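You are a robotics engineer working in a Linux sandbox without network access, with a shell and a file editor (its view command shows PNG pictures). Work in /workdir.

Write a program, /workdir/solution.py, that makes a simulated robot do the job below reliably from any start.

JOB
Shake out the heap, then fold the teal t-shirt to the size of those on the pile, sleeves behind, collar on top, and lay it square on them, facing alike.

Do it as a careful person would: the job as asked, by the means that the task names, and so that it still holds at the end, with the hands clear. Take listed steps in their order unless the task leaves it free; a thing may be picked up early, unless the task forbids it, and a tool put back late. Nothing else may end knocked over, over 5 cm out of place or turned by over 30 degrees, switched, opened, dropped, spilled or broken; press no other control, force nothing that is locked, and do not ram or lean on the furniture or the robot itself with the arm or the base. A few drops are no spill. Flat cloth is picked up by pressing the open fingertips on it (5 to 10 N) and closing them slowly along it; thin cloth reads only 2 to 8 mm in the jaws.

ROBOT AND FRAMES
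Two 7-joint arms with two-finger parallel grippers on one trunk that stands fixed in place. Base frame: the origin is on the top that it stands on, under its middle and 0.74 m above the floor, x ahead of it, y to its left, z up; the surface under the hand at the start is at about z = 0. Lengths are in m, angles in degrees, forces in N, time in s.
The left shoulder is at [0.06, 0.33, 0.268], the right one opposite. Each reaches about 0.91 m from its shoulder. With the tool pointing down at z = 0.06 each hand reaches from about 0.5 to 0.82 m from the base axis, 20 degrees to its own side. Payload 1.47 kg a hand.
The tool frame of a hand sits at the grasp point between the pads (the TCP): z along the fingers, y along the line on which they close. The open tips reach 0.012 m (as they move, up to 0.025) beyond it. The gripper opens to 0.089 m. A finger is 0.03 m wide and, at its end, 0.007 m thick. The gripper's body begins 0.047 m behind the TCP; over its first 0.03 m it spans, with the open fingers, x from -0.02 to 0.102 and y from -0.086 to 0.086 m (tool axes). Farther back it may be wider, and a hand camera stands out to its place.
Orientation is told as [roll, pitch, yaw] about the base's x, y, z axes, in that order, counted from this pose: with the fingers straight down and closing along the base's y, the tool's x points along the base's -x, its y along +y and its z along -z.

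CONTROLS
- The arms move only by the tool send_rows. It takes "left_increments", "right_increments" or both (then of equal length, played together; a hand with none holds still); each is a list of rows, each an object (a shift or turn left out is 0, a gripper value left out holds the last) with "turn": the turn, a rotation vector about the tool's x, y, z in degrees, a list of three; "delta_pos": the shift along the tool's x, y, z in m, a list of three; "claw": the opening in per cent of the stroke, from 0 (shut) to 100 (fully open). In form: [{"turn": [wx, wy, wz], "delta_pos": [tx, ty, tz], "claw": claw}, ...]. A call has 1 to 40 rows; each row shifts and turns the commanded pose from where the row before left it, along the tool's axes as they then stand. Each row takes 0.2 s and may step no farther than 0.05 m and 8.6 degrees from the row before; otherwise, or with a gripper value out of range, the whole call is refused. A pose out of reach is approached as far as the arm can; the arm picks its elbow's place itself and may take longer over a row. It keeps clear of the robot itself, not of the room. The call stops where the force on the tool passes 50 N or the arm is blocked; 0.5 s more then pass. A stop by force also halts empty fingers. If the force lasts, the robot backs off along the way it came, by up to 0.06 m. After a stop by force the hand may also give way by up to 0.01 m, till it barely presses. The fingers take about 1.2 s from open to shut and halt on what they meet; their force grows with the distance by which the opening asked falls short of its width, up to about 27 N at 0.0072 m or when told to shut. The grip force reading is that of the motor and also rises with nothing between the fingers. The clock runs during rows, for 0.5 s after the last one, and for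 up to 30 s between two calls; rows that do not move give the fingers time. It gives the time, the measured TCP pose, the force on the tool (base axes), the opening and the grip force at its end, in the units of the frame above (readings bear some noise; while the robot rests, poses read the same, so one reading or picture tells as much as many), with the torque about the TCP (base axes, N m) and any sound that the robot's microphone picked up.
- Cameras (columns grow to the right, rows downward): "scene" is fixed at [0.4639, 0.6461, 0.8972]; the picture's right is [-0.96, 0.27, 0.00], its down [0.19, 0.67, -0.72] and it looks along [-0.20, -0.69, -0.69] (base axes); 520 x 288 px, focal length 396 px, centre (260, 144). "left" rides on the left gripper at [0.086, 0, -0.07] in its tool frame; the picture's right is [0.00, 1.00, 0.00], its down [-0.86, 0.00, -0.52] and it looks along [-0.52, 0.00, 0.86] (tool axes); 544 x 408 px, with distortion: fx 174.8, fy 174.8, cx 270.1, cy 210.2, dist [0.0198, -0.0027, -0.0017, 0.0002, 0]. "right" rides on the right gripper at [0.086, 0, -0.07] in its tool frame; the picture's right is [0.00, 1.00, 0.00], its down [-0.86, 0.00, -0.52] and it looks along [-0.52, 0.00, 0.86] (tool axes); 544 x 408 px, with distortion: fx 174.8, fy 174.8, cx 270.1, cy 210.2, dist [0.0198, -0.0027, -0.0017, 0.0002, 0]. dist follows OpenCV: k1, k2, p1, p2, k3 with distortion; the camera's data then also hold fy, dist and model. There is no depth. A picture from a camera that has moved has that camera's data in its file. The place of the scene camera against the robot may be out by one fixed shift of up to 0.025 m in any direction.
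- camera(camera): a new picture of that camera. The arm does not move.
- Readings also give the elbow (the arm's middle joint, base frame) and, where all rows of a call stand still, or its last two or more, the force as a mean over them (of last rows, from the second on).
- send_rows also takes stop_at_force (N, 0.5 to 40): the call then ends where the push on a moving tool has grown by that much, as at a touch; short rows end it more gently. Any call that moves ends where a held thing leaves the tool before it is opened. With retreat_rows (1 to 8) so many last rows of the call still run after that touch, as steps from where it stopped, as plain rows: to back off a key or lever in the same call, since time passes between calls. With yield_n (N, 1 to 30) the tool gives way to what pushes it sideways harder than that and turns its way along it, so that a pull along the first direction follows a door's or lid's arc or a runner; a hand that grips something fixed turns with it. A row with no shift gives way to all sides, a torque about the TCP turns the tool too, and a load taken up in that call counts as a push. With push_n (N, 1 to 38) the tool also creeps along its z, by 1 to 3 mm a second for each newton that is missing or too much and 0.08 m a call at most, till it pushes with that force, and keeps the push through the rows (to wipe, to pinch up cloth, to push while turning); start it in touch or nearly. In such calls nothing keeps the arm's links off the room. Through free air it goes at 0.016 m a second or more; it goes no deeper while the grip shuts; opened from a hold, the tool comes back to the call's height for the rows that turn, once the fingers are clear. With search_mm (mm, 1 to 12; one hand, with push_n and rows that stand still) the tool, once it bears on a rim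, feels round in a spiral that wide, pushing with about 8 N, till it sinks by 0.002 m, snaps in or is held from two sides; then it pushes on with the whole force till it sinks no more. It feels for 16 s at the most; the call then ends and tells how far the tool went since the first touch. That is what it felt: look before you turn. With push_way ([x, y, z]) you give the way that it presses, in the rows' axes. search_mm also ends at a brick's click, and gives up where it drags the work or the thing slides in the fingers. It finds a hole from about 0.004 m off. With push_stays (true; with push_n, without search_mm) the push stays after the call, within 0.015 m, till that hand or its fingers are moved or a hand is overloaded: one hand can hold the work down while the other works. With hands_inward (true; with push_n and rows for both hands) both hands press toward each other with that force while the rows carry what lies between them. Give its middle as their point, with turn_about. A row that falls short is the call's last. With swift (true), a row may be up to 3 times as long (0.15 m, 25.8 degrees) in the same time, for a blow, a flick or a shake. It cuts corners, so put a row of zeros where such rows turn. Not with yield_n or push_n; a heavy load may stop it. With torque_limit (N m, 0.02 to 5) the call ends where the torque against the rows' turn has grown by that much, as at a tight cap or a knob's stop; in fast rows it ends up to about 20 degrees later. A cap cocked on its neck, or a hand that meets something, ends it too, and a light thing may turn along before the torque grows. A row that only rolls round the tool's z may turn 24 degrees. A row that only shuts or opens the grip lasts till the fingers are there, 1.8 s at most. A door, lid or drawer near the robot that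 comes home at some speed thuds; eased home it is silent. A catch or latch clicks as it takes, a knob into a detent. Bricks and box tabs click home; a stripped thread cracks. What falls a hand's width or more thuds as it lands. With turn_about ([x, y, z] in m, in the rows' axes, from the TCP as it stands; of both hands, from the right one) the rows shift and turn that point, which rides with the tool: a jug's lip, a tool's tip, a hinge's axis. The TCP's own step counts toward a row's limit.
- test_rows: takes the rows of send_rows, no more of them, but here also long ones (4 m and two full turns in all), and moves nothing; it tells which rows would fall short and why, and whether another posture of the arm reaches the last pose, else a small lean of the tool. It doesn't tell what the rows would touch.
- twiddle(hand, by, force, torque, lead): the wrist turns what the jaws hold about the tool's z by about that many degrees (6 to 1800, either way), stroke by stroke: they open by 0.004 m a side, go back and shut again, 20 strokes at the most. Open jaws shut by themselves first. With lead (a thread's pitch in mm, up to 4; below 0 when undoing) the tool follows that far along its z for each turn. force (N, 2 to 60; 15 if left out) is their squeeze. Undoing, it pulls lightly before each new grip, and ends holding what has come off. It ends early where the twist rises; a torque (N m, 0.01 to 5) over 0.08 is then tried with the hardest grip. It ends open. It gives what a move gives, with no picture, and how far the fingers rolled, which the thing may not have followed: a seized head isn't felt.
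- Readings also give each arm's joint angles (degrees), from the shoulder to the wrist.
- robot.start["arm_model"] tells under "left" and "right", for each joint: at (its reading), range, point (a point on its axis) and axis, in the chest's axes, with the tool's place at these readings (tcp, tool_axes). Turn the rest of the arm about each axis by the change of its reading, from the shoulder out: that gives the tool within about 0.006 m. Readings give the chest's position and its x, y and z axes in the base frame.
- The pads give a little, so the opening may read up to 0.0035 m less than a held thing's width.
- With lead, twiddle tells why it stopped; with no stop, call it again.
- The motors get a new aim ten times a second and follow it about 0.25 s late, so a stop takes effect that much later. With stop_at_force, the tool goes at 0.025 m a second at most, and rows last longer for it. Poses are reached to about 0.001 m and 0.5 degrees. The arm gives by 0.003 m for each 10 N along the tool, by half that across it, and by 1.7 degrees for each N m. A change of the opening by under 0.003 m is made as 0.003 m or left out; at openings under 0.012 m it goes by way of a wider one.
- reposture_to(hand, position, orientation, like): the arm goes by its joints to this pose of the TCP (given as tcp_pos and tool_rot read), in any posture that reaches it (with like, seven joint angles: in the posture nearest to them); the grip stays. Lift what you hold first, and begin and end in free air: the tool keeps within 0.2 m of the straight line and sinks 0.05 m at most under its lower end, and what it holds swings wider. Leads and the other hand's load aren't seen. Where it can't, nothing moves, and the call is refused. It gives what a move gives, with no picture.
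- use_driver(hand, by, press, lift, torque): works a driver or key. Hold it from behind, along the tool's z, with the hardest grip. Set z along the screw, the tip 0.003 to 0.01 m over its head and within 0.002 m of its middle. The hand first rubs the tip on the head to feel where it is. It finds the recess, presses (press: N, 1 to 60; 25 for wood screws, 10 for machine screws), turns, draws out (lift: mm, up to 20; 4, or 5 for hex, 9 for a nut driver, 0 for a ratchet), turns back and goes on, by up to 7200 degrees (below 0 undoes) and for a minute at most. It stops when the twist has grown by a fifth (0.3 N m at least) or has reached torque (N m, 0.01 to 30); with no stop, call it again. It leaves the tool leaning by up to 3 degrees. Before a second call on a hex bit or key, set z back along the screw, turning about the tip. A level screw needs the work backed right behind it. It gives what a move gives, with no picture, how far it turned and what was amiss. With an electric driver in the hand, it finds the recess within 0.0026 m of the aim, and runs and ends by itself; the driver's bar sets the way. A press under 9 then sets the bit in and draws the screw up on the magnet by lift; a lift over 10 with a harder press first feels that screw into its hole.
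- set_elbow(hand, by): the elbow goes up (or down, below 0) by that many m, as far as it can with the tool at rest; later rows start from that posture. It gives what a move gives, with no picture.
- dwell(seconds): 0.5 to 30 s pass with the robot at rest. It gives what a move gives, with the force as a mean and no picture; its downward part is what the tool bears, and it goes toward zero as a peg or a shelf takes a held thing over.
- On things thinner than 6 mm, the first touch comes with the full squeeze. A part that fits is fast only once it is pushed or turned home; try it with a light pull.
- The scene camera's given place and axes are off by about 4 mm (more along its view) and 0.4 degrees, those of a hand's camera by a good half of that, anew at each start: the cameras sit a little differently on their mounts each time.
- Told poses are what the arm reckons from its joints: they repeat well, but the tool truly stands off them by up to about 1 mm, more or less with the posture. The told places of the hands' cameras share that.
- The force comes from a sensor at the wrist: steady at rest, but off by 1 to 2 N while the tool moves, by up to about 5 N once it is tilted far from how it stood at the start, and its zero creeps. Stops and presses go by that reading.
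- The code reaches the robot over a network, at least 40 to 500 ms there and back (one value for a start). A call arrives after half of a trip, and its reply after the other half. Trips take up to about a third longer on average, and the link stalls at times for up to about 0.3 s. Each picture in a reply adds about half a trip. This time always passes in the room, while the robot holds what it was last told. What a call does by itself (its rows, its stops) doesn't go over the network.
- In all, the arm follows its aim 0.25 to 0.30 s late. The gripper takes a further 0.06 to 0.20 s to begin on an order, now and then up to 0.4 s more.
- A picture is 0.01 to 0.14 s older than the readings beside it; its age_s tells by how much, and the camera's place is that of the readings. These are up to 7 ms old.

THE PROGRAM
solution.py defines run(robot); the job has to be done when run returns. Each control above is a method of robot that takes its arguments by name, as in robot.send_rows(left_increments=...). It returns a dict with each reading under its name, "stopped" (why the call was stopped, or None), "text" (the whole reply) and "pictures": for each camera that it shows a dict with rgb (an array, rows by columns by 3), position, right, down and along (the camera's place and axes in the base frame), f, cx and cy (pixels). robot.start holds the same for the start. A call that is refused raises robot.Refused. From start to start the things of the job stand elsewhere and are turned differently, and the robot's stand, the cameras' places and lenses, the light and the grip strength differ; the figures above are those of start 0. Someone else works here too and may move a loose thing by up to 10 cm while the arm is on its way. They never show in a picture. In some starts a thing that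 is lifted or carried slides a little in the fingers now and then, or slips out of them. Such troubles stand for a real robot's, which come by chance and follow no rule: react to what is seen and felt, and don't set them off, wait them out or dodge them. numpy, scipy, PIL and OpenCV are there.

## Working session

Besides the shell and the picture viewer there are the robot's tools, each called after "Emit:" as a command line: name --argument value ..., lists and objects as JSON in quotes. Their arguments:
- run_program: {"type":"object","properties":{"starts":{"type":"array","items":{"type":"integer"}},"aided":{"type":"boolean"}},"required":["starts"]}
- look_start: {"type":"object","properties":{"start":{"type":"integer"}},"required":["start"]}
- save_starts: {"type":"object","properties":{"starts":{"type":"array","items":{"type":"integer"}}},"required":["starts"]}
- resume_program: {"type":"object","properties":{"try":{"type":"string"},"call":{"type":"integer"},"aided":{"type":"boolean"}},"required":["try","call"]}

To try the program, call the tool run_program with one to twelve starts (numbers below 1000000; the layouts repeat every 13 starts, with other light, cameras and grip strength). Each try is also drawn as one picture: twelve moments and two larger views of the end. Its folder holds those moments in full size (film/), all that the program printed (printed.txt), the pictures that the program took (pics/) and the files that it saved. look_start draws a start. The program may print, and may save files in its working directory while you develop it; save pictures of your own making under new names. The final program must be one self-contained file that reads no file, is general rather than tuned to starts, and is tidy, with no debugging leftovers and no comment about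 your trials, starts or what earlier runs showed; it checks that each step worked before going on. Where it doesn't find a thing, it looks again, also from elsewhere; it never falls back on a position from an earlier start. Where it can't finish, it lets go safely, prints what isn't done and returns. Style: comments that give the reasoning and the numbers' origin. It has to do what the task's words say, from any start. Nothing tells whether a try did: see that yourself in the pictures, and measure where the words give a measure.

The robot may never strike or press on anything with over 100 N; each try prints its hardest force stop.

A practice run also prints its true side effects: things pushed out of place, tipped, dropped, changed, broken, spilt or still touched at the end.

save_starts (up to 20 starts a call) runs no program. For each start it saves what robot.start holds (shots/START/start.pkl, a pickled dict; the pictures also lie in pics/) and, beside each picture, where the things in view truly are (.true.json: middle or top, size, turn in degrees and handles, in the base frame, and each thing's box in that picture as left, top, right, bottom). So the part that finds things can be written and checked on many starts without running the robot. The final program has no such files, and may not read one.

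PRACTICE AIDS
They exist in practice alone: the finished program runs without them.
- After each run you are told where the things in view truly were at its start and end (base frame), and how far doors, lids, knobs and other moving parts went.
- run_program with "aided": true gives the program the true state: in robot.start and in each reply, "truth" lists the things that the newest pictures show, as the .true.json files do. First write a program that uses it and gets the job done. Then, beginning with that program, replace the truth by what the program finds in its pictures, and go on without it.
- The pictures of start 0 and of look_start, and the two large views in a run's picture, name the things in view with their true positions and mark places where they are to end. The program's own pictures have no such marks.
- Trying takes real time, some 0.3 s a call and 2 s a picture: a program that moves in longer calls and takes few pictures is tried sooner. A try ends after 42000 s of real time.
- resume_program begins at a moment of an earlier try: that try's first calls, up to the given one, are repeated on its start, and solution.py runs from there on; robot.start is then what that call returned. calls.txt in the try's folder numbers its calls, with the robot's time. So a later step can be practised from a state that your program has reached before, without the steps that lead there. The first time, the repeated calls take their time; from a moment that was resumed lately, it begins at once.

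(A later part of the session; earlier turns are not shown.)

```bash
cd /workdir/dev; cat src/i_job.py
```

```text
# ---------------------------------------------------------------- the job

class Job(Worker):
    """Shakes the shirt out, lays it flat, folds its sides under, and halves it on the way to the pile.

    Each stage first looks whether the stage before has worked, then does its part, and returns
    the next stage."""

    def __init__(self, robot):
        super().__init__(robot)
        self.turnings = 0        # since the shirt was last shaken out
        self.setbacks = 0
        # Once the shirt has been laid down by one side: the ways to its hem and to its other side.
        self.to_hem = self.to_free = None
        self.creased = False     # whether it was then held along a crease

    # ---- shaking out

    def hang(self, cloth, tips):
        """The left hand lifts the shirt by one of tips, shakes it, and trails it along the table."""
        middle = self.middle_run()

        def option(tip, beyond):
            grasp, out = cloth.tip_near(tip, self.inset())
            pinch = Pinch(grasp, across(out), READY, twists=ANY_TWIST, surface=0.006)
            # The shirt is 0.5 m long from corner to corner.
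            top = self.spot(0.17, middle + beyond, 0.5)

            def to(point, choices=HIGH_LEANS, weight=0.2):
                return through([point], 0, (-90, 0, 90), choices, weight)

            return pinch, {"left": [
                pinch.approach(),
                through([above(0.7 * grasp + 0.3 * self.room.place(0.17, middle), 0.22)], 0, (-50, 0, 50), HIGH_LEANS, 0.3),
                to(self.spot(0.17, middle, 0.42)), to(top), Step([[top - [0, 0, 0.11], top] * 3]),
                to(self.spot(0.16, middle - 0.05, 0.27)), to(self.spot(0.15, middle - 0.29, 0.03), LOW_LEANS, 0.5)]}

        pinch, plan = self.first_with_room((option(tip, beyond) for tip in tips for beyond in (0.2, 0.14)),
                                           "lifting the shirt")
        self.take(plan, {"left": pinch})
        self.carry(plan.legs[1:4], speed=0.35)
        self.shake(plan.legs[4])
        note("hung")
        self.carry(plan.legs[5:], speed=0.3)
        note("trailed")

    def shake_out(self, cloth):
        """Hangs the shirt from one end after another, and spreads it between the last two.

        What trails farthest behind the hand is a sleeve or a corner of the hem. Spread between a
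        sleeve and the opposite corner, the shirt shows its collar and one whole side."""
        self.turnings, self.to_hem = 0, None
        # Tips at the wall are those that were held last time, and one that gave trouble is passed over.
        tips = sorted(cloth.sharpest(), key=lambda tip: self.room.depth(tip) < 0.14)[self.setbacks % 3:]
        for _ in range(4):
            if not self.body.holding:
                self.hang(cloth, tips)
            cloth = self.find_shirt((0.03, 0.3))
            if cloth is None:
                break
            end = cloth.farthest(-self.room.left)
            # From a true end it trails 0.37 m or more.
            length = np.linalg.norm(end - self.body.aim["left"][:2])
            note("length", length=length)
            if length > 0.36:
                grasp, out = cloth.tip_near(end, self.inset())
                try:
                    self.spread({"right": Pinch(grasp, across(out), twists=ANY_TWIST, surface=0.005)}, 0.47, Lay(0.3))
                    return self.flatten
                except Missed:
                    self.misses += 1
                    self.release(["right"])
            else:
                tips = sorted(cloth.sharpest(), key=lambda tip: self.room.run(tip) < self.room.run(end) - 0.06)
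                self.release()
        raise Failure("the shirt stays tangled")

    def spread(self, pinches, widest, lay, turns=None):
        """Both hands lift the shirt, pull it taut (widest apart at most), shake it and lay it down.

        turns gives a hand a turn of its own on the way."""
        body, room = self.body, self.room
        held = {h: pinches[h].point if h in pinches else body.aim[h][:2] for h in HANDS}
        width = min(widest, np.linalg.norm(held["left"] - held["right"]))
        turns = {h: wrap(heading(room.left) - heading(held["left"] - held["right"]) + (turns or {}).get(h, 0))
                 for h in HANDS}
        twists, high = (-35, 0, 35), lay.hanging + 0.035

        def place(hand, width, middle, depth, z):
            return self.spot(depth, middle + SIDES[hand] * width / 2, z)

        def laying(hand, width, middle, front):
            at, depth = partial(place, hand, width, middle), lay.held_at(front)
            first, second, last = ([at(*point) for point in stretch] for stretch in lay.way(front))
            return [Step([[at(depth, high)]]), Step([[at(depth - 0.06 * lay.toward, high - 0.01), at(depth, high)] * 2]),
                    Step([first]), through(second, turns[hand], twists, HIGH_LEANS, 0.7, lay.pitch / 2 * room.ahead),
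                    through(last, turns[hand], (-20, 0, 20), LOW_LEANS, 4, lay.pitch * room.ahead)]

        def lifting(hand, middle, front):
            top = place(hand, width, middle, lay.held_at(front), high)
            return [pinches[hand].approach() if hand in pinches else STAY,
                    through([above(0.6 * held[hand] + 0.4 * top[:2], 0.2)], 0.4 * turns[hand], twists, HIGH_LEANS, 0.3),
                    through([top], turns[hand], twists, HIGH_LEANS, 0.5),
                    *laying(hand, max(width, widest - 0.04), middle, front)]

        (middle, front), plan = self.first_with_room(((s, {h: lifting(h, *s) for h in HANDS}) for s in self.sites(lay.front)),
                                                     "spreading the shirt", body.LEAST_MARGIN)
        self.take(plan, pinches)
        self.carry(plan.legs[1:3], speed=0.3)
        for apart in np.arange(widest, width + 0.005, -0.03):
            plan = body.search({h: [Step([[place(h, apart, middle, lay.held_at(front), high)]])] for h in HANDS})
            if plan.margin >= body.LEAST_MARGIN:
                body.move(plan.legs, speed=0.025, stop_at_force=2.5)
                break
        # Cloth that is laid down stretched would spring back into folds.
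        width = np.linalg.norm((body.aim["left"] - body.aim["right"])[:2]) - 0.015
        note("stretched", width=width, site=np.round([middle, front], 3), start=lay.front)
        _, plan = self.first_with_room(((w, {h: laying(h, w, middle, front - less) for h in HANDS})
                                        for w in (width, width - 0.03) for less in (0, 0.03, 0.07)),
                                       "laying the shirt down", body.LEAST_MARGIN)
        body.go(plan.legs[:1])
        self.shake(plan.legs[1])
        self.carry(plan.legs[2:3], speed=0.03)      # slowly, while the swinging dies down
        note("still", photos=len(pinches) == 2)
        self.carry(plan.legs[3:], speed=0.16)
        note("spread", lay="%s%+d" % ("tuck" if lay.tuck else "flip", lay.toward), pitch=[round(body.aim[h][4:] @ room.ahead) for h in HANDS])
        self.to_free, self.creased = -lay.toward * room.ahead, False
        self.release()

    def sites(self, front):
        """Runs at which both hands might lay the shirt, each with a depth as near to front as may be."""
        room, middle = self.room, self.middle_run()
        shifts = [0, -0.035] + ([0.035] if middle + 0.3 < room.run(room.pile.corners()).min() else [])
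        # The shirt has to stay in front of the post or an arm that stands between the hands.
        columns = [np.zeros(2)] + [arm.base for arm in self.body.arms.values()]
        front = min([front] + [room.depth(c) - 0.085 for c in columns if abs(room.run(c) - middle) < 0.2])
        return [(middle + shift, front - less) for less in (0, 0.02, 0.045, 0.09) for shift in shifts]

    # ---- laying it flat

    def flatten(self):
        """Takes the shirt, however it lies, one step nearer to lying face up with its sides folded under."""
        cloth = self.find_shirt()
        if cloth is None or self.room.run(cloth.centre) > self.middle_run() + 0.17:
            return self.fetch(cloth)
        self.turnings += 1
        if self.to_hem is not None and cloth.print is not None and cloth.area > 0.075 and self.turnings < 9:
            sheet = Sheet(cloth, self.to_hem, self.to_free)
            note("sheet", cloth=cloth, frame=sheet.frame, **sheet.faults())
            if max(sheet.faults().values()) < 1:
                return self.fold_side(sheet)
        match = cloth.match(self.to_free)
        parts = match.parts
        note("match", cloth=cloth, match=match)
        face_up = cloth.print is not None and np.linalg.norm(match.frame.local(cloth.print) - [0, OUTLINE.PRINT]) < 0.05
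        # The outline meets a tangle's rim by up to 0.46; a true match shows its collar, and its
        # sleeve or else its side.
        known = (match.score > 0.48 and parts["collar"] + parts["sleeve"] > 1.05
                 or cloth.area > 0.088 and parts["collar"] > 0.7 and parts["side"] > 0.55)
        if cloth.area < 0.062 or self.turnings > 6 or not (match.score > 0.42 if face_up else known and cloth.print is None):
            return self.shake_out(cloth)
        return self.smooth(cloth, match, face_up)

    def smooth(self, cloth, match, face_up):
        """Hung from one shoulder and the hem's corner below it, the shirt has no part that could
        droop, so it can be laid down flat, and face up."""
        frame = match.frame
        tip = cloth.nearest(frame.at(match.side * (OUTLINE.HALF_WIDTH + 0.03), OUTLINE.LENGTH + 0.04))
        # Where the hem lies folded over on top, the fingers catch that flap, which runs mirrored.
        crease = cloth.flap_on_top(match)
        down = frame.down if crease is None else mirrored(frame.down, crease)
        note("flap", top=crease is not None)
        hem = Pinch(cloth.tip_near(tip, self.inset() - 0.003)[0], across(down), twists=(0, -20, 20, -40, 40), surface=0.005)
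        # A sleeve that will lie on top must not cover the print, so its shoulder is taken farther out.
        x, at_hem = 0.11 if face_up else 0.125, self.hand_toward(frame.down)
        outward = np.sign(match.side * frame.side @ self.room.ahead)
        self.spread({at_hem: hem, OTHER[at_hem]: Pinch(self.shoulder(cloth, frame, match.side * x), frame.side, twists=(0, -15, 15))},
                    0.37, Lay(OUTLINE.HALF_SPAN + x, outward if face_up else -outward, face_up),
                    {at_hem: heading(frame.down) - heading(down)})
        self.to_hem = -SIDES[at_hem] * self.room.left
        return self.flatten

    def hand_toward(self, way):
        return "left" if way @ self.room.left > 0 else "right"

    def shoulder(self, cloth, frame, x):
        edge = cloth.edge(frame.at(x, OUTLINE.top_edge(x)), -frame.down, 0.03)
        return cloth.nearest(edge + (self.inset() + 0.003) * frame.down, 0.016)

    # ---- folding

    def strip_width(self):
        """The width to fold to: less than the pile's, as the creases ease when the shirt is carried."""
        return self.room.pile.width - V["narrower"]

    def fold_side(self, sheet):
        """Takes the flat shirt by both ends of a crease, and folds the side beyond it under."""
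        cloth, frame, side, corner = sheet.cloth, sheet.frame, sheet.side, sheet.corner
        at_hem, half = self.hand_toward(frame.down), self.strip_width() / 2
        edge, strays = sheet.crease()
        neck, kite, tip = side * edge.local(np.array([frame.origin, cloth.print, corner.tip]))[:, 0]
        note("crease", strays=strays, neck=neck, kite=kite, tip=tip)

        def pinches(x, hem, **how):
            hem = cloth.edge(hem, frame.down, 0.04) - self.inset() * frame.down
            return {hand: Pinch(place, side * frame.side, twists=(0, -15, 15), **how)
                    for hand, place in ((at_hem, hem), (OTHER[at_hem], self.shoulder(cloth, frame, side * x)))}

        # The creases run together a little toward the hem, which must not show at the end.
        hem = corner.tip - (OUTLINE.HALF_WIDTH - half + V["taper"]) * corner.out
        if self.creased and strays < 0.012 and abs(neck - half) < 0.018 and abs(kite - half) < 0.022 and tip > 2 * half + 0.02:
            x = (3 * half - neck) / 2
            too_wide = side * edge.local(hem)[0] - (neck + x - 2 * V["taper"])
            self.tuck(pinches(x, hem - max(too_wide, too_wide / 2) * corner.out, one_sided=True), neck + x)
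            return self.stack
        self.spread(pinches(half, hem), 0.38, Lay(OUTLINE.HALF_SPAN + half, np.sign(self.to_free @ self.room.ahead), True))
        self.creased = True
        note("first crease")
        return self.flatten

    def tuck(self, pinches, width):
        """Swings the shirt's middle up about its first crease, till the second side hangs free, and
        lays it back on that side."""
        along = unit(pinches["left"].point - pinches["right"].point)
        out = across(along) * np.sign(across(along) @ self.to_free)
        high = width - V["rise"]
        back = high - 0.03

        def steps(hand):
            # The hands draw apart by a few millimetres, so that the crease between them is straight.
            start = pinches[hand].point - 0.004 * SIDES[hand] * along
            way = [(0.35 * back, 0.65 * high, 0, 0.5), (back, high, 0, 0.5), (0.055, 0.06, -15, 1), (-V["drag"], 0.014, -30, 4)]
            return [pinches[hand].approach()] + [through([above(start - gone * out, z)], 0, (0, -15, 15), LOW_LEANS, weight, pitch * out)
                                                 for gone, z, pitch, weight in way]

        _, plan = self.first_with_room([(0, {h: steps(h) for h in HANDS})], "folding the second side")
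        self.take(plan, pinches)
        self.carry(plan.legs[1:3], speed=0.14)
        note("raised", photos=True)
        self.carry(plan.legs[3:], speed=0.12)
        note("spread", lay="second", pitch=[round(self.body.aim[h][4:] @ out) for h in HANDS])
        self.to_free, self.creased = -self.to_free, False
        self.release()

    def unfold(self, cloth):
        """Lifts a badly folded strip by the ends of its first crease, so that it falls open again."""
        room, out = self.room, self.to_free
        tips = {h: cloth.farthest(unit(out - side * room.left)) for h, side in SIDES.items()}
        self.spread({h: Pinch(cloth.nearest(tip, self.inset()), out, twists=(0, -15, 15), surface=0.005) for h, tip in tips.items()},
                    0.38, Lay(OUTLINE.HALF_SPAN + self.strip_width() / 2 - 0.01, np.sign(out @ room.ahead), True))
        self.turnings = 2
        return self.flatten

    def stack(self):
        """Lifts the strip by its middle, which folds the hem behind, and lays it on the pile."""
        depth = self.room.depth(self.body.aim["left"][:2] + 0.11 * self.to_free)
        cloth = self.find_shirt((depth - 0.13, depth + 0.13), 0.03, 0.009)
        if cloth is None or cloth.print is None:
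            return self.flatten
        strip = Strip(cloth, self.to_hem)
        note("measure", width=strip.width, length=strip.length, uneven=strip.uneven, collar=strip.collar)
        if strip.length < 0.38 or strip.width > 0.25:
            return self.flatten
        faults = [abs(strip.width - self.strip_width()), strip.uneven, OUTLINE.LENGTH + 0.005 - strip.length,
                  0.025 if strip.collar is None else abs(strip.collar[0])]
        if max(faults) > (0.018 if self.body.clock() < V["patience"] / 2 else 0.03):
            return self.unfold(cloth)
        # The upper half has to cover the hem.
        self.to_pile(strip.frame, max(self.find_pile().length + V["fold"], strip.length / 2))
        return self.inspect

    # ---- onto the pile, and off it again

    def round_base(self, hand, start, end):
        """Three places on the way from start to end that keep hanging cloth off the arm's own base."""
        base = self.body.arms[hand].base
        away = np.linspace(start, end, 5)[1:-1] - base
        return base + away * np.maximum(1, 0.25 / np.linalg.norm(away, axis=1))[:, None]

    def way_to_pile(self, hand, turn, start, fold, hanging):
        """Steps that lift the shirt at start, and lay it on the pile from its collar to its fold."""
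        pile = self.room.pile
        onward, high = pile.frame.down, pile.top + hanging + 0.045
        # The bend of the fold takes up 0.006 m.
        over = pile.frame.at(0, (pile.length - fold + 0.006) / 2)
        end, via = over + hanging * onward, self.round_base(hand, start, over)

        def to(points, z, share, pitch, weight):
            way = direction(heading(onward) + (share - 1) * turn)
            choices = pitches(way, range(-60, 31, 15), (-20, -8, 0, 8, 20))
            # A lean to the side would hang the shirt askew.
            return Step(through([above(p, z) for p in points], share * turn, (0,), choices).choices,
                        weight * (((choices @ way + pitch) / 30) ** 2 + (choices @ across(way) / 10) ** 2))

        # Fingers that point toward the collar bend the hanging shirt so that its sides stay shut.
        pitch = V["pitch"]
        return [to([start], hanging / 2, 0, 15, 0.7), to([start], hanging + 0.04, 0, 30, 0.7),
                *(to([place], high, share, 30, 0.5) for place, share in zip(via, (0.25, 0.5, 0.75))),
                to([over + 0.015 * onward], high, 1, pitch, 5), Step([[above(over + 0.015 * onward, high - 0.025)]]),
                to([(over + end) / 2], pile.top + hanging / 2 + 0.025, 1, pitch - 5, 3), to([end], pile.top + 0.03, 1, pitch - 10, 3)]

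    def to_pile(self, frame, fold):
        """Lifts the strip by a ridge across it at fold, which folds the hem behind, and lays it on the pile.

        The ridge is gathered so deep that the fingers hold the sleeves beneath it, too."""
        body, pile = self.body, self.room.pile
        wide = Pinch(frame.at(0, fold), -frame.down, V["wide"], one_sided=V["first"] > 0, surface=0.007, easy_tilt=16)
        first = Pinch(wide.middle, wide.out, V["first"], surface=0.006, easy_tilt=16) if V["first"] else wide
        hanging = fold - (V["first"] + wide.opening) / 2

        def options():
            for hand, arm in body.arms.items():
                # The wrist cannot turn all round, so the longer way may be the only one.
                swing = wrap(heading(pile.middle - arm.base) - heading(wide.point - arm.base))
                for turn in wrap(heading(pile.frame.down) - heading(frame.down)) + np.array([0, -360, 360]):
                    if abs(turn - swing) < 240 and np.linalg.norm(pile.middle - arm.base) < 0.8:
                        way = self.way_to_pile(hand, turn, wide.point, fold, hanging)
                        yield from (((hand, turn), {hand: [first.approach([tilt])] + way}) for tilt in Pinch.TILTS)

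        (hand, turn), plan = self.first_with_room(options(), "carrying the folded shirt", 1)
        self.take(plan, {hand: first})
        if V["first"]:
            self.gather(hand, wide)
        note("gathered", gap=body.gap(hand) * 1000, photos=True)
        at = body.aim[hand][:2]
        with suppress(Failure):
            view = TopView(self.room, self.look({OTHER[hand]: at - np.outer(np.linspace(0.1, 0.2, 5), frame.down)}, 0.12), 0.009)
            ahead = np.arange(0.1, 0.22, 0.002)
            line = at - ahead[:, None, None] * frame.down + np.linspace(-0.06, 0.06, 30)[:, None] * frame.side
            note("hang", view=view, guess=hanging, seen=ahead[(view.at(view.teal, line) > 0.33).sum(1) > 2].max(initial=0))
        plan = body.plan({hand: self.way_to_pile(hand, turn, at, fold, hanging)}, "carrying the folded shirt")
        note("leans", leans=[hand, round(turn)] + [np.round([l[hand][-1, 4:] @ w, l[hand][-1, 4:] @ across(w)]).astype(int).tolist() for l, w in zip(plan.legs, direction(heading(frame.down) + turn * np.array([0, 0, .25, .5, .75, 1, 1, 1, 1])).T)])
        body.begin(plan)
        self.carry(plan.legs[:2], speed=0.14)
        note("lifted", photos=True)
        self.carry(plan.legs[2:6], speed=0.2)
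        self.carry(plan.legs[6:7], speed=0.025)      # slowly, while the swinging dies down
        note("over pile", photos=True)
        self.carry(plan.legs[7:], speed=0.1)
        note("on pile", photos=True)
        self.release(depth=0.06)

    def inspect(self):
        """Looks whether the shirt lies neatly on the pile."""
        pile = self.room.pile
        shots = self.look_down_on(pile.corners(), 1.5)
        note("end", view=TopView(self.room, shots, 0.065))
        packet = Packet(self.room, shots)
        note("packet", thickness=packet.thickness, shift=packet.shift.round(3), collar=packet.collar, overhang=packet.overhang.ravel().round(3))
        if packet.collar is not None and abs(packet.collar[0]) < 0.025 and packet.overhang.max() < 0.025 and packet.thickness > 0.008:
            return None
        if self.body.clock() > V["patience"]:
            return None
        return self.fetch(None)

    def fetch(self, cloth):
        """Brings the shirt back between the arms: from where cloth lies, or else from the pile."""
        room, pile = self.room, self.room.pile
        goal = room.place(0.2, self.middle_run() - 0.05)
        places = [pile.middle + 0.03 * self.misses * direction(130 * self.misses)] if cloth is None else [
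            cloth.nearest(cloth.centre, 0.03), cloth.nearest(goal, 0.03)]

        def option(hand, place):
            pinch = Pinch(place, room.left, READY, twists=ANY_TWIST, surface=0.008 + pile.top * (pile.outside(place) == 0))
            way = [[above(place, 0.28)], [above(p, 0.3) for p in self.round_base(hand, place, goal)]]
            return (hand, pinch), {hand: [pinch.approach()] + [through(w, 0, (-60, 0, 60), HIGH_LEANS, 0.3) for w in way]
                                   + [through([above(goal, 0.08)], 0, (-90, 0, 90), LOW_LEANS, 0.3)]}

        (hand, pinch), plan = self.first_with_room((option(h, p) for p in places for h in HANDS[::-1]), "fetching the shirt")
        self.take(plan, {hand: pinch})
        self.carry(plan.legs[1:])
        note("fetched", photos=True)
        self.release()
        return self.flatten

    def run(self):
        self.body.grip({h: READY for h in HANDS})
        self.find_pile()
        stage = self.flatten
        while stage and self.setbacks < 12 and self.body.clock() < 1500:
            try:
                stage = stage()
            except Missed as failure:
                note("MISSED", why=failure)
                self.misses += 1
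                self.setbacks += 1
                self.let_go()
            except Failure as failure:
                note("FAILED", why=failure)
                self.setbacks += 1
                self.turnings += 2
                self.to_free = self.to_hem = None
                self.let_go()
                stage = self.flatten
```

```bash
cd /workdir/dev; cat src/h_worker.py src/e_steps.py
```

```text
# ---------------------------------------------------------------- looking, taking and letting go

SIDES = {"left": -1, "right": 1}           # which way each hand lies along the table
ANY_TWIST = (0, -30, 30, -60, 60, 90)
V = dict(first=0.04, wide=0.088, lift=0.02, fold=0.003, taper=0.006, narrower=0.01, pitch=45, patience=900, drag=0.005, rise=0.016)


def note(*args, **more):
    pass


class Worker:
    """What all steps of the job are made of."""

    def __init__(self, robot):
        self.room = find_room([robot.start["pictures"][h] for h in HANDS])
        self.body = Body(robot, self.room)
        self.eyes = Eyes(self.body)
        self.misses = 0

    def spot(self, depth, run, z):
        return above(self.room.place(depth, run), z)

    def area(self, depths, runs):
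        return np.array([self.room.place(d, r) for d in np.linspace(*depths, 5) for r in np.linspace(*runs, 7)])

    def middle_run(self):
        """Where the shirt is worked on: between the arms, as far as the pile allows."""
        between = np.mean([self.room.run(arm.base) for arm in self.body.arms.values()])
        return np.clip(min(between, self.room.run(self.room.pile.corners()).min() - 0.25), 0.33, 0.47)

    def look(self, areas, roam=0.09):
        """Pictures of an area for each hand, from at most roam beside its middle."""
        steps = {h: [self.eyes.viewpoints(h, points, roam)] for h, points in areas.items()}
        self.body.begin(self.body.plan(steps, "a look"))
        return [self.eyes.shot(h) for h in areas]

    def halves(self, attempt):
        """The table's halves, to be looked at from another place at each attempt."""
        depths = [(0.1, 0.55), (0.02, 0.35), (0.25, 0.6)][attempt]
        return {"left": self.area(depths, (0.1, 0.55)), "right": self.area(depths, (0.62, 1.08))}

    def find_shirt(self, depths=(0.02, 0.45), roam=0.09, height=0.004):
        """The shirt as it lies beside the pile, or None. Where it is not seen whole, the free hands
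        look from elsewhere."""
        middle = self.middle_run()
        areas = {h: self.area(depths, (middle - side * 0.09, middle + side * 0.28)) for h, side in SIDES.items()}
        for attempt in range(3):
            shots = self.look({h: a for h, a in areas.items() if h not in self.body.holding}, roam)
            view = TopView(self.room, shots, height)
            parts = [mask for mask, wood in view.cloth_parts(self.room.pile.outside(view.xy) < 0.012) if wood < 0.2]
            areas, roam = self.halves(attempt), 0.09
            if parts:
                cloth = Cloth(view, parts[0])
                around = ndimage.binary_dilation(cloth.mask, iterations=3) & ~cloth.mask
                note("view", view=view, cloth=cloth, seen=view.seen[around].mean())
                if view.seen[around].mean() > (0.6 if self.body.holding else 0.97) or attempt == 2:
                    return cloth
                some = cloth.points[::len(cloth.points) // 30]
                areas = {h: some + 0.08 * (1 + attempt) * side * -self.room.left for h, side in SIDES.items()}
        return None

    def find_pile(self):
        """Measures the pile from above, searching the table for it where need be."""
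        corners = self.room.pile.corners() if self.room.pile else None
        for attempt in range(3):
            if corners is None:
                view = TopView(self.room, self.look(self.halves(attempt)), 0.04)
                on_wood = [mask for mask, wood in view.cloth_parts() if wood > 0.2]
                if not on_wood:
                    continue
                corners = cv2.boxPoints(cv2.minAreaRect(view.xy[on_wood[0]].astype(np.float32)))
            try:
                self.room.pile = Pile(self.room, self.look_down_on(corners, 1.3))
                note("pile", pile=self.room.pile)
                return self.room.pile
            except Failure as failure:
                note("no pile", why=failure)
                corners = None
        raise Failure("the pile was not found")

    def look_down_on(self, corners, scale):
        """Pictures of a rectangle enlarged by scale: from straight above, and from a little aside."""
        body, middle = self.body, corners.mean(0)
        rim = np.vstack(np.linspace(corners, np.roll(corners, 1, 0), 4)) - middle
        points = middle + np.vstack([rim * size for size in np.linspace(1.1, scale, 3)])
        hands = sorted(HANDS, key=lambda h: np.linalg.norm(middle - body.arms[h].base))
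        hand, plan = self.first_with_room(((h, {h: [self.eyes.viewpoints(h, points, roam)]})
                                           for roam in (0.025, 0.05) for h in hands), "a look at the pile")
        body.begin(plan)
        shots = [self.eyes.shot(hand)]
        plan = body.plan({hand: [self.eyes.sidestep(hand, middle + np.vstack([0.3 * rim, 0.7 * rim]))]}, "a second look")
        body.begin(plan)
        body.go(plan.legs, rest=1)
        return shots + [self.eyes.shot(hand)]

    def inset(self):
        """How far within an edge to pinch: half the opening and a little, more after a miss."""
        return 0.021 + 0.004 * (self.misses % 3)

    def take(self, plan, pinches):
        """Goes to the pinches with which plan begins, and makes them."""
        self.body.begin(plan)
        if any(p.opening > 0.06 for p in pinches.values()):
            self.body.grip({h: p.opening for h, p in pinches.items()})
        self.body.go(plan.legs[:1], {h: p.opening for h, p in pinches.items()})
        self.close(pinches)

    def close(self, pinches):
        """Presses the open fingers on the cloth with 8 N, and closes them slowly along it."""
        body = self.body
        rows = max(7, int(max(p.opening for p in pinches.values()) / 0.004) - 2)
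        # Four rows pass till the fingers bear on the cloth. Rows that stand still would each wait
        # for the fingers, so the hand rubs to and fro by a millimetre.
        shut = np.concatenate([np.zeros(3), np.linspace(0, 1, rows), np.ones(2)])
        rub = 0.0006 * (-1) ** np.arange(len(shut))
        # The hand makes up for the fingers' swing, a row later as they follow later.
        late = np.concatenate([[0], shut[:-1]])
        paths = {}
        for hand, pinch in pinches.items():
            closing = pose_axes(body.aim[hand])[:2, 1]
            inward = -closing * np.sign(closing @ pinch.out)
            paths[hand] = np.tile(body.aim[hand], (len(shut), 1))
            paths[hand][:, :2] += np.outer(late * pinch.reach, inward) + np.outer(rub, across(inward))
            paths[hand][:, 2] += 0.85 * (shortening(pinch.opening) - shortening(pinch.opening * (1 - late)))
            body.taken_at[hand] = body.aim[hand]
        body.holding |= set(pinches)
        body.send(paths, {h: p.opening * (1 - shut) for h, p in pinches.items()}, push_n=8)
        if any(body.gap(h) > 0.012 for h in pinches):
            body.grip({h: 0 for h in pinches})
        self.check_hold(Missed)
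        self.misses = 0

    def gather(self, hand, pinch):
        """Lets go of a pinched ridge, which stays as a hump, and makes a wider pinch around it."""
        body, pressed = self.body, self.body.aim[hand]
        body.go([{hand: [pressed + pose((0, 0), V["lift"])]}])
        body.grip({hand: pinch.opening})
        note("hump", photos=True)
        body.go([{hand: [pressed + pose((0, 0), 0.004 + pinch.HOVER - shortening(pinch.opening))]}])
        self.close({hand: pinch})

    def check_hold(self, failure=Failure):
        # Empty jaws read 0, and a single sheet pinched double 1.6 mm.
        for hand in self.body.holding:
            if self.body.gap(hand) < 0.0006:
                raise failure(f"the {hand} hand holds no cloth")

    def carry(self, legs, **options):
        self.body.go(legs, **options)
        self.check_hold()

    def shake(self, leg):
        """Plays each of a leg's waypoints as one swift row."""
        stopped = self.body.send({h: np.vstack([way, way[-1]]) for h, way in leg.items()}, swift=True)
        if stopped:
            raise Failure(stopped)
        self.check_hold()

    def release(self, hands=HANDS, depth=0.03):
        """Opens the hands that hold, and draws them back out of the cloth and up."""
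        body, steps = self.body, {}
        for hand in sorted(body.holding & set(hands)):
            back = body.aim[hand][:3] - depth * pose_axes(body.aim[hand])[:, 2]
            ends = np.array([above(shift, z) for shift in leans(0.03, 0.06) for z in (CLEAR, CLEAR + 0.06)])
            steps[hand] = [Step([[back, above(back[:2] + end[:2], max(back[2], end[2]))] for end in ends],
                                20 * (np.linalg.norm(ends[:, :2], axis=1) - ends[:, 2]))]
        if steps:
            # Fingers that opened wide at once would shove the cloth.
            body.grip({h: min(READY, body.gap(h) + 0.018) for h in steps})
            body.holding -= set(steps)
            body.move(body.search(steps).legs)
            body.grip({h: READY for h in steps})

    def let_go(self):
        """Lowers whatever is held onto the free part of the table, and opens the hands."""
        body = self.body
        self.release([h for h in HANDS if body.gap(h) < 0.0006])
        raised = [h for h in HANDS if h in body.holding and body.aim[h][2] > 0.12]
        for depth in (0.18, 0.28) if raised else ():
            plan = body.search({h: [through([self.spot(depth, np.clip(self.room.run(body.aim[h]), 0.2, 0.58), 0.08)],
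                                            0, range(-120, 121, 60), LOW_LEANS, 0.1)] for h in raised})
            if plan.margin >= body.LEAST_MARGIN:
                with suppress(Failure):
                    body.begin(plan)
                    body.go(plan.legs)
                    break
        self.release()

    def first_with_room(self, options, what, enough=0.008):
        """The first of options (pairs of a label and steps) that leaves enough room, or else the
        cheapest; gives its label and plan."""
        found = []
        for label, steps in options:
            plan = self.body.search(steps)
            note("plan", what=what, margin=plan.margin, cost=plan.cost)
            if plan.margin >= enough:
                return label, plan
            if plan.margin >= self.body.LEAST_MARGIN:
                found.append((label, plan))
        if not found:
            raise Failure(f"the arms have no room for {what}")
        return min(found, key=lambda f: f[1].cost)


# ---------------------------------------------------------------- steps that routes are made of

def leans(*sizes):
    return np.array([(0, 0)] + [size * direction(d) for size in sizes for d in range(0, 360, 45)])


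HIGH_LEANS = leans(25, 45, 65, 85)     # under the shelf a raised hand has to lie nearly level
LOW_LEANS = leans(15, 30, 45, 60)


def pitches(way, sizes, sideways=(0,)):
    """Leans toward way (below 0: away from it), which turn held cloth about its own edge."""
    return np.array([size * way + side * across(way) for size in sizes for side in sideways])


def through(points, turn=0.0, twists=(0,), choices=HIGH_LEANS, weight=1.0, liked=(0, 0)):
    """A step through points that ends turned by turn and any of twists, with any lean in choices."""
    ends = np.array([[turn + twist, *lean] for twist in twists for lean in choices])
    ways = np.zeros((len(ends), len(points), 6))
    ways[..., :3], ways[..., 3:] = points, ends[:, None]
    costs = np.abs(ends[:, 0] - turn) + np.linalg.norm(ends[:, 1:] - liked, axis=1)
    return Step(ways, weight * costs / 60)


def shortening(opening):
    """How far open fingertips stand back from shut ones: they swing on links of 0.055 m."""
    return 0.055 - np.sqrt(0.055 ** 2 - np.maximum(opening / 2 - 0.008, 0) ** 2)


class Pinch:
    """A place to pinch cloth. The fingers stand open along the line out, around middle.

    They meet at point. With one_sided, that is where the inner finger stands, and the outer one
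    sweeps the cloth up to it, so that the rest of the shirt is not drawn along."""

    HOVER = 0.007
    TILTS = (0, -12, 12, -24, 24, -36, 36)

    def __init__(self, middle, out, opening=0.034, one_sided=False, twists=(0,), surface=0.003, easy_tilt=18):
        self.middle, self.out, self.opening = np.asarray(middle, float), unit(out), opening
        self.reach = opening / 2 if one_sided else 0.0
        self.point = self.middle - self.reach * self.out
        self.twists, self.surface, self.easy_tilt = twists, surface, easy_tilt

    def approach(self, tilts=TILTS):
        """A step to just over the cloth.

        The hand may tilt about the closing line only, so that both fingers touch alike; their
        lower corners, 0.012 m from the middle, then come first."""
        ways, costs = [], []
        for twist in self.twists:
            for yaw in heading(self.out) + twist + np.array([-90, 90]):
                for tilt in tilts:
                    z = self.surface + self.HOVER + 0.012 * abs(np.sin(np.radians(tilt))) - shortening(self.opening)
                    ways.append(pose(self.middle, z, yaw, tilt * direction(yaw)))
                    costs.append((tilt / self.easy_tilt) ** 2 + abs(twist) / 20)
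        return Step(ways, costs)


class Lay:
    """The way in which both hands lay down a shirt that reaches hanging below them.

    They go toward the wall (toward = 1) or away from it (-1). What lay beyond the pinches hangs
    as a flap. With tuck it hangs in front and comes to lie beneath, and the same face stays up;
    otherwise the shirt is turned over."""

    def __init__(self, hanging, toward=1, tuck=False):
        self.hanging, self.toward, self.tuck = hanging, toward, tuck
        # Fingers that point at the wall get nearer to it than upright ones.
        self.back = 0.03 if toward < 0 else 0.08 if tuck else 0.06
        self.front = self.back + hanging
        # Fingers that point back at the shirt lay the crease in their jaws outward.
        self.pitch = -30 * toward * tuck

    def held_at(self, front):
        """The depth at which the shirt can swing freely."""
        return front if self.toward > 0 else 0.11

    def way(self, front):
        """Stretches of depths and heights between the depths back and front."""
        travel, start = front - self.back, front if self.toward > 0 else self.back
        # Cloth for which there is no room stays slack: beside the hands, or if these are to make
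        # a crease, in the sleeve that touches first.
        length = travel if self.tuck else self.hanging
        # The hands set off faster than they sink, so that the lowest tip trails.
        way = [[(0, length + 0.012)], [(0.07, length - 0.05), (min(length - 0.1, travel - 0.02), 0.1)], [(travel, 0.014)]]
        return [[(start - self.toward * gone, z) for gone, z in stretch] for stretch in way]
```

```bash
cd /workdir/dev; cat src/f_shirt.py src/g_pile.py
```

```text
# ---------------------------------------------------------------- the shirt's shape

class Outline:
    """The outline of the flat shirt, as measured in top views: x across from its middle, y down
    from the collar's tips. Each stretch is named after the part that it bounds."""

    HALF = [("collar", 0, 0.012), ("collar", 0.033, 0.009), ("collar", 0.052, 0.0),
            ("shoulder", 0.066, 0.013), ("sleeve", 0.136, 0.042), ("sleeve", 0.195, 0.072),
            ("sleeve", 0.247, 0.106), ("sleeve", 0.203, 0.188), ("side", 0.163, 0.180),
            ("side", 0.154, 0.26), ("hem", 0.150, 0.42), (None, 0, 0.42)]
    LENGTH, HALF_WIDTH = 0.42, 0.152
    HALF_SPAN = 0.235    # from the middle to a cuff, less the cloth that a pinch takes up
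    PRINT = 0.135        # y of the print on the chest

    def __init__(self):
        points, normals, names = [], [], []
        for (name, *a), (_, *b) in zip(self.HALF, self.HALF[1:]):
            step = np.subtract(b, a)
            count = max(1, round(np.linalg.norm(step) / 0.008))
            points += [a + step * (k + 0.5) / count for k in range(count)]
            normals += [-across(unit(step))] * count
            names += [name] * count
        self.points = np.vstack([points, np.multiply(points, [-1, 1])])
        self.normals = np.vstack([normals, np.multiply(normals, [-1, 1])])
        self.names = np.array(names * 2)

    def top_edge(self, x):
        """y of the shoulder line at x."""
        return np.interp(abs(x), *np.array([p[1:] for p in self.HALF[:7]]).T)


OUTLINE = Outline()


class Frame:
    """Axes on the table for a flat thing: y runs along down, x a quarter turn to its right.

    So on a shirt that lies face down, x points to its wearer's left."""

    def __init__(self, origin, down):
        self.origin, self.down = np.asarray(origin, float), unit(down)
        self.side = -across(self.down)

    def at(self, x, y):
        return self.origin + np.multiply.outer(x, self.side) + np.multiply.outer(y, self.down)

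    def local(self, points):
        return (points - self.origin) @ np.array([self.side, self.down]).T


# The shirt's frame; the sign of x on the side that was matched; how well the outline meets the
# rim in all (0 to 1), and for each part of that side.
Match = namedtuple("Match", "frame side score parts")
# A corner's place, and the directions in which its two edges lead up to it.
Corner = namedtuple("Corner", "tip out down")


class Cloth:
    """The shirt's silhouette in a top view."""

    def __init__(self, view, mask):
        self.view, self.mask = view, mask
        self.points = view.xy[mask]
        self.area = mask.sum() * CELL ** 2
        self.centre = self.points.mean(0)
        coloured = view.xy[mask & (view.warm > 0.5)]
        self.print = coloured.mean(0) if len(coloured) * CELL ** 2 > 4e-5 else None
        inside, outside = ndimage.distance_transform_edt(mask), ndimage.distance_transform_edt(~mask)
        self.distance = ndimage.gaussian_filter((outside - inside + mask - 0.5) * CELL, 1.0)
        by_depth, by_run = np.gradient(ndimage.gaussian_filter(self.distance, 1.5), CELL)
        self.outward = -by_depth[..., None] * view.room.ahead - by_run[..., None] * view.room.left
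        self.rim = mask & (inside < 1.2)

    def tip_near(self, point, inset):
        """Where to pinch the tip at a point of the rim, and the way that it points. The place
        lies inset within the rim, if the tip is wide enough, so that both fingers stand on cloth."""
        away = np.linalg.norm(self.points - point, axis=1)
        fit = np.minimum(-self.distance[self.mask], inset) - 0.2 * away - (away > away.min() + 2 * inset)
        return self.points[np.argmax(fit)], unit(point - self.points[away < away.min() + 0.07].mean(0))

    def nearest(self, point, inset=0.0):
        """The nearest place that lies at least inset within the rim."""
        lacking = np.maximum(0, inset + self.distance[self.mask])
        return self.points[np.argmin(np.linalg.norm(self.points - point, axis=1) + 10 * lacking)]

    def farthest(self, way):
        reach = self.points @ way
        return self.points[reach > reach.max() - 0.004].mean(0)

    def edge(self, point, out, within=0.05):
        """Where the cloth ends on the line through point along out, over a finger's width."""
        along, beside = ((self.points - point) @ np.array([out, across(out)]).T).T
        near = (np.abs(along) < within)
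        ends = [along[near & (np.abs(beside - b) < 0.004)].max(initial=-within) for b in (-0.01, 0, 0.01)]
        return point + out * np.median(ends)

    def corner(self, out, down):
        """The corner that points between out and down, from straight lines through its two edges."""
        tip = self.farthest(unit(out + down))
        (a, b), (c, d) = ([self.edge(tip - back * way, other) for back in (0.045, 0.11)]
                          for way, other in ((out, down), (down, out)))
        return Corner(crossing([a, c], [b, d]), unit(a - b), unit(c - d))

    def sharpest(self, count=6):
        """Points of the rim with the least cloth around them: most often sleeves and corners."""
        around = ndimage.gaussian_filter(self.mask.astype(np.float32), 0.022 / CELL)[self.rim]
        found = []
        for point in self.view.xy[self.rim][np.argsort(around)]:
            if len(found) < count and all(np.linalg.norm(point - other) > 0.05 for other in found):
                found.append(point)
        return found

    def agreement(self, placings, slack):
        """How well each point of the outline meets the rim (0 to 1), for placings (n by 3: the
        collar's place and the heading toward the hem)."""
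        down = direction(placings[:, 2]).T
        axes = np.stack([-across(down.T).T, down], 1)
        points = placings[:, None, :2] + OUTLINE.points @ axes
        facing = (self.view.at(self.outward, points) * (OUTLINE.normals @ axes)).sum(-1)
        return np.exp(-(self.view.at(self.distance, points) / slack) ** 2) * np.clip((facing - 0.6) / 0.3, 0, 1)

    def match(self, out=None):
        """The side of the shirt that lies flattest; in doubt the one toward out."""
        return max((self.match_side(side) for side in (-1, 1)),
                   key=lambda match: match.score + 0.1 * (out is not None and match.side * match.frame.side @ out > 0))

    def match_side(self, side):
        """Lays the outline on the silhouette so that most of one side meets the rim. Collar,
        shoulder and sleeve count most, as folds may mimic the straight parts."""
        own = OUTLINE.points[:, 0] * side > 0
        weights = {"collar": (2, 2), "shoulder": (1, 2), "sleeve": (0.3, 1.5), "side": (0, 0.7), "hem": (0.3, 0.7)}
        weight = np.array([weights[name][int(mine)] for name, mine in zip(OUTLINE.names, own)])
        rim, outward = self.view.xy[self.rim][::3], self.outward[self.rim][::3]
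        facing = np.degrees(np.arctan2(outward[:, 1], outward[:, 0]))
        # The middles of collar and cuff are tried at each point of the rim.
        placings = []
        for mark in ([0, 0.012], [side * 0.225, 0.147]):
            k = np.argmin(np.linalg.norm(OUTLINE.points - mark, axis=1))
            for turn in range(-20, 21, 5):
                down = facing + turn + 90 - heading(OUTLINE.normals[k])
                offset = OUTLINE.points[k, 0] * direction(down - 90) + OUTLINE.points[k, 1] * direction(down)
                placings.append(np.column_stack([rim - offset.T, down]))
        placings = np.vstack(placings)
        steps = np.stack(np.meshgrid(*[[-1, 0, 1]] * 3), -1).reshape(-1, 3) * [1, 1, 250]
        for keep, step, slack in ((60, 0.006, 0.014), (30, 0.004, 0.011), (10, 0.002, 0.009), (4, 0.001, 0.009)):
            best = placings[np.argsort(self.agreement(placings, slack) @ weight)[-keep:]]
            placings = (best[:, None] + step * steps).reshape(-1, 3)
        best = placings[np.argmax(self.agreement(placings, 0.009) @ weight)]
        meets = self.agreement(best[None], 0.012)[0]
        return Match(Frame(best[:2], direction(best[2])), side, meets @ weight / weight.sum(),
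                     {name: meets[(OUTLINE.names == name) & own].mean() for name in weights})

    def flap_on_top(self, match):
        """The direction of the crease, where the shirt is folded from the matched corner of its
        hem to the other sleeve and the hem's part lies on top; else None."""
        frame, side = match.frame, match.side
        if match.parts["side"] < 0.2 or self.view.at(self.mask, frame.at(-side * 0.06, 0.37)):
            return None
        tip, armpit = self.farthest(unit(frame.down + 0.7 * side * frame.side)), frame.at(-side * 0.158, 0.15)
        beyond = side * across(unit(tip - armpit))
        first, second = (self.edge(armpit + share * (tip - armpit), beyond, 0.08) for share in (0.2, 0.75))
        crease = unit(second - first)
        # The flap's side seam then casts a thin shadow, which is sought within 0.04 m of its place.
        shifts, along = np.arange(-0.04, 0.041, 0.002), np.linspace(0, 1, 30)
        x = -side * (OUTLINE.HALF_WIDTH + shifts[:, None, None] * (1 - along) + shifts[:, None] * along)
        light = np.log(self.view.rgb[..., 1] + 5.0)
        before, on, after = (self.view.at(light, first + mirrored(frame.at(x + off, 0.23 + 0.14 * along) - first, crease))
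                             for off in (-0.005, 0, 0.005))
        # It darkens the cloth by 5 to 12 per cent; smooth cloth varies by under 2.
        return crease if np.percentile((before + after) / 2 - on, 30, axis=-1).max() > 0.035 else None


def collar_place(view, frame):
    """The neck's place in frame, if the collar's front seam shows near its origin; else None.

    The seam is an arc of 0.056 m about the neck, a tenth darker than the cloth beside it."""
    light = np.log(view.rgb[..., 1] + np.float32(5))
    places = np.mgrid[-0.046:0.047:CELL, -0.024:0.049:CELL].reshape(2, -1).T
    arc = direction(np.linspace(25, 155, 25)).T

    def along(radius):
        rows, columns = view.cell(frame.at(*(places[:, None] + radius * arc).T)).astype(np.float32).T
        return cv2.remap(light, columns, rows, cv2.INTER_LINEAR)

    dark = np.max([np.clip((along(r - 0.005) + along(r + 0.005)) / 2 - along(r), -0.08, 0.08).mean(1)
                   for r in (0.051, 0.056, 0.061)], 0)
    note("collar", dark=dark.max())
    return places[dark.argmax()] if dark.max() > 0.035 else None


class Sheet:
    """The shirt as it lies face up, its hem roughly along down and its unfolded side along out.

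    The frame starts between the collar's tips; side is the sign of x toward out."""

    def __init__(self, cloth, down, out):
        self.cloth = cloth
        rough = Frame(cloth.print - OUTLINE.PRINT * down, down)
        self.collar = collar_place(cloth.view, rough)
        middle = 0 if self.collar is None else self.collar[0]
        x, y = rough.local(cloth.points).T
        neck = rough.at(middle, np.mean([y[np.abs(x - middle - tip) < 0.02].min(initial=0.1) for tip in (-0.05, 0.05)]))
        self.corner = cloth.corner(out, down)
        self.frame = Frame(neck, self.corner.tip - OUTLINE.HALF_WIDTH * self.corner.out - neck)
        self.side = np.sign(out @ self.frame.side)

    def faults(self):
        """How far it is from lying flat, in several respects; over 1 is too far."""
        frame, cloth, corner = self.frame, self.cloth, self.corner
        places = self.side * np.linspace(-0.05, 0.11, 9)
        hem = np.array([frame.local(cloth.edge(frame.at(x, OUTLINE.LENGTH), frame.down, 0.06))[1] for x in places])
        return {"collar": 2 * (self.collar is None),
                "length": abs(hem[:6].mean() - OUTLINE.LENGTH - 0.005) / 0.022,
                "hem": np.ptp(hem - np.polyval(np.polyfit(places, hem, 1), places)) / 0.016,
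                "corner": abs(corner.out @ corner.down) / 0.3,
                "print": abs(frame.local(cloth.print)[0]) / 0.025}

    def crease(self):
        """A frame on the folded side's edge, level with the neck, and how far the edge strays from it."""
        frame, rows = self.frame, np.linspace(0.06, 0.39, 12)
        edge = np.array([frame.local(self.cloth.edge(frame.at(-self.side * 0.1, y), -self.side * frame.side, 0.08))[0] for y in rows])
        slope, offset = np.polyfit(rows, edge, 1)
        return Frame(frame.at(offset, 0), frame.down + slope * frame.side), np.abs(edge - offset - slope * rows).max()


class Strip:
    """The shirt with both its sides folded under; down tells roughly where its hem lies."""

    def __init__(self, cloth, down):
        self.frame = Frame(cloth.centre, down)
        for _ in range(2):
            x, y = self.frame.local(cloth.points).T
            self.length = np.ptp(y) + CELL
            # The rounded ends are left out.
            rows = y.min() + self.length * np.linspace(0.12, 0.92, 30)
            edges = np.array([np.percentile(x[np.abs(y - row) < 0.005], (0, 100)) for row in rows])
            slope, offset = np.polyfit(rows, edges.mean(1), 1)
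            self.frame = Frame(self.frame.at(offset + slope * y.min(), y.min()), self.frame.down + slope * self.frame.side)
        reach = (edges - (offset + slope * rows)[:, None]) * [-1, 1] + CELL / 2
        # The upper half will be the top, and the lower one may be narrower.
        self.width = 2 * np.median(reach[:15].mean(1))
        self.uneven = max(reach.max() - self.width / 2, self.width / 2 - reach[:15].min())
        self.collar = collar_place(TopView(cloth.view.room, cloth.view.shots, 0.018), self.frame)


# ---------------------------------------------------------------- the pile

def rectangle(points):
    """Middle, direction of the longer side, width and length of the least rectangle round points."""
    middle, (a, b), angle = cv2.minAreaRect(points.astype(np.float32))
    return np.array(middle), direction(angle + 90 * (b > a)), min(a, b) + CELL, max(a, b) + CELL


def print_place(room, shots, near):
    """Where the print is that two pictures show within 0.13 m of near, and how high."""
    spots = []
    for shot in shots:
        view = TopView(room, [shot], 0.06)
        within = ndimage.binary_fill_holes(view.teal > 0.33) & (np.linalg.norm(view.xy - near, axis=2) < 0.13)
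        spot = within & ndimage.binary_erosion(view.warm > 0.55)
        if spot.sum() * CELL ** 2 < 3e-4:
            raise Failure("the print of the top shirt on the pile was not seen")
        spots.append(above(view.xy[spot].mean(0), 0.06))
    return crossing([picture["position"] for picture, _ in shots], spots)


class Pile:
    """The folded shirts on their board. The frame starts in the middle of the collar's end."""

    def __init__(self, room, shots):
        """From two pictures, the first taken from straight above, where no side of it shows."""
        view, mask = self.patch(room, shots[0], 0.04)
        self.print = print_place(room, shots, view.xy[mask].mean(0))
        self.top = self.print[2]
        # The top shirt is widest about half its thickness below its top.
        view, mask = self.patch(room, shots[0], self.top - 0.012)
        self.middle, along, self.width, self.length = rectangle(view.xy[mask])
        whole = view.seen[ndimage.binary_dilation(mask, iterations=2) & ~mask].mean() > 0.93
        if not (whole and 0.015 < self.top < 0.15 and mask.sum() * CELL ** 2 > 0.85 * self.width * self.length):
            note("bad pile", view=view, whole=whole, top=self.top, w=self.width, l=self.length, a=mask.sum() * CELL ** 2)
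            raise Failure("the pile was not seen whole")
        # The print lies on the chest, beyond the middle as seen from the collar.
        down = along * np.sign((self.print[:2] - self.middle) @ along)
        self.frame = Frame(self.middle - down * self.length / 2, down)

    @staticmethod
    def patch(room, shot, height):
        view = TopView(room, [shot], height)
        on_wood = [mask for mask, wood in view.cloth_parts() if wood > 0.2]
        if not on_wood:
            raise Failure("the pile was not found")
        return view, on_wood[0]

    def outside(self, points):
        """How far points lie outside it, seen from above."""
        beyond = np.abs(self.frame.local(points[..., :2]) - [0, self.length / 2]) - [self.width / 2, self.length / 2]
        return np.linalg.norm(np.maximum(beyond, 0), axis=-1)

    def distance(self, points):
        return np.hypot(self.outside(points), np.maximum(points[..., 2] - self.top, 0))

    def corners(self):
        return self.frame.at(np.array([-1, 1, 1, -1]) * self.width / 2, np.array([0, 0, 1, 1]) * self.length)


class Packet:
    """The folded shirt as it lies on the pile, from two pictures as for the pile itself.

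    It has the pile's colour, so only its print, its collar and the cloth that reaches over the
    pile's edges can be told apart. That is enough, as its size was measured before."""

    def __init__(self, room, shots):
        pile = room.pile
        kite = print_place(room, shots, pile.middle)
        self.thickness = kite[2] - pile.top
        self.shift = pile.frame.local(kite[:2]) - [0, OUTLINE.PRINT]
        view = self.view = TopView(room, shots[:1], pile.top + 0.018)
        self.collar = collar_place(view, pile.frame)
        teal = ndimage.binary_opening(view.teal > 0.4, iterations=2) & (pile.outside(view.xy) < 0.1)
        local = pile.frame.local(view.xy[teal]) - [0, pile.length / 2]
        # Beyond the edges at -x and at the collar, then at +x and at the fold.
        self.overhang = np.array([-local.min(0), local.max(0)]) - [pile.width / 2, pile.length / 2]
```

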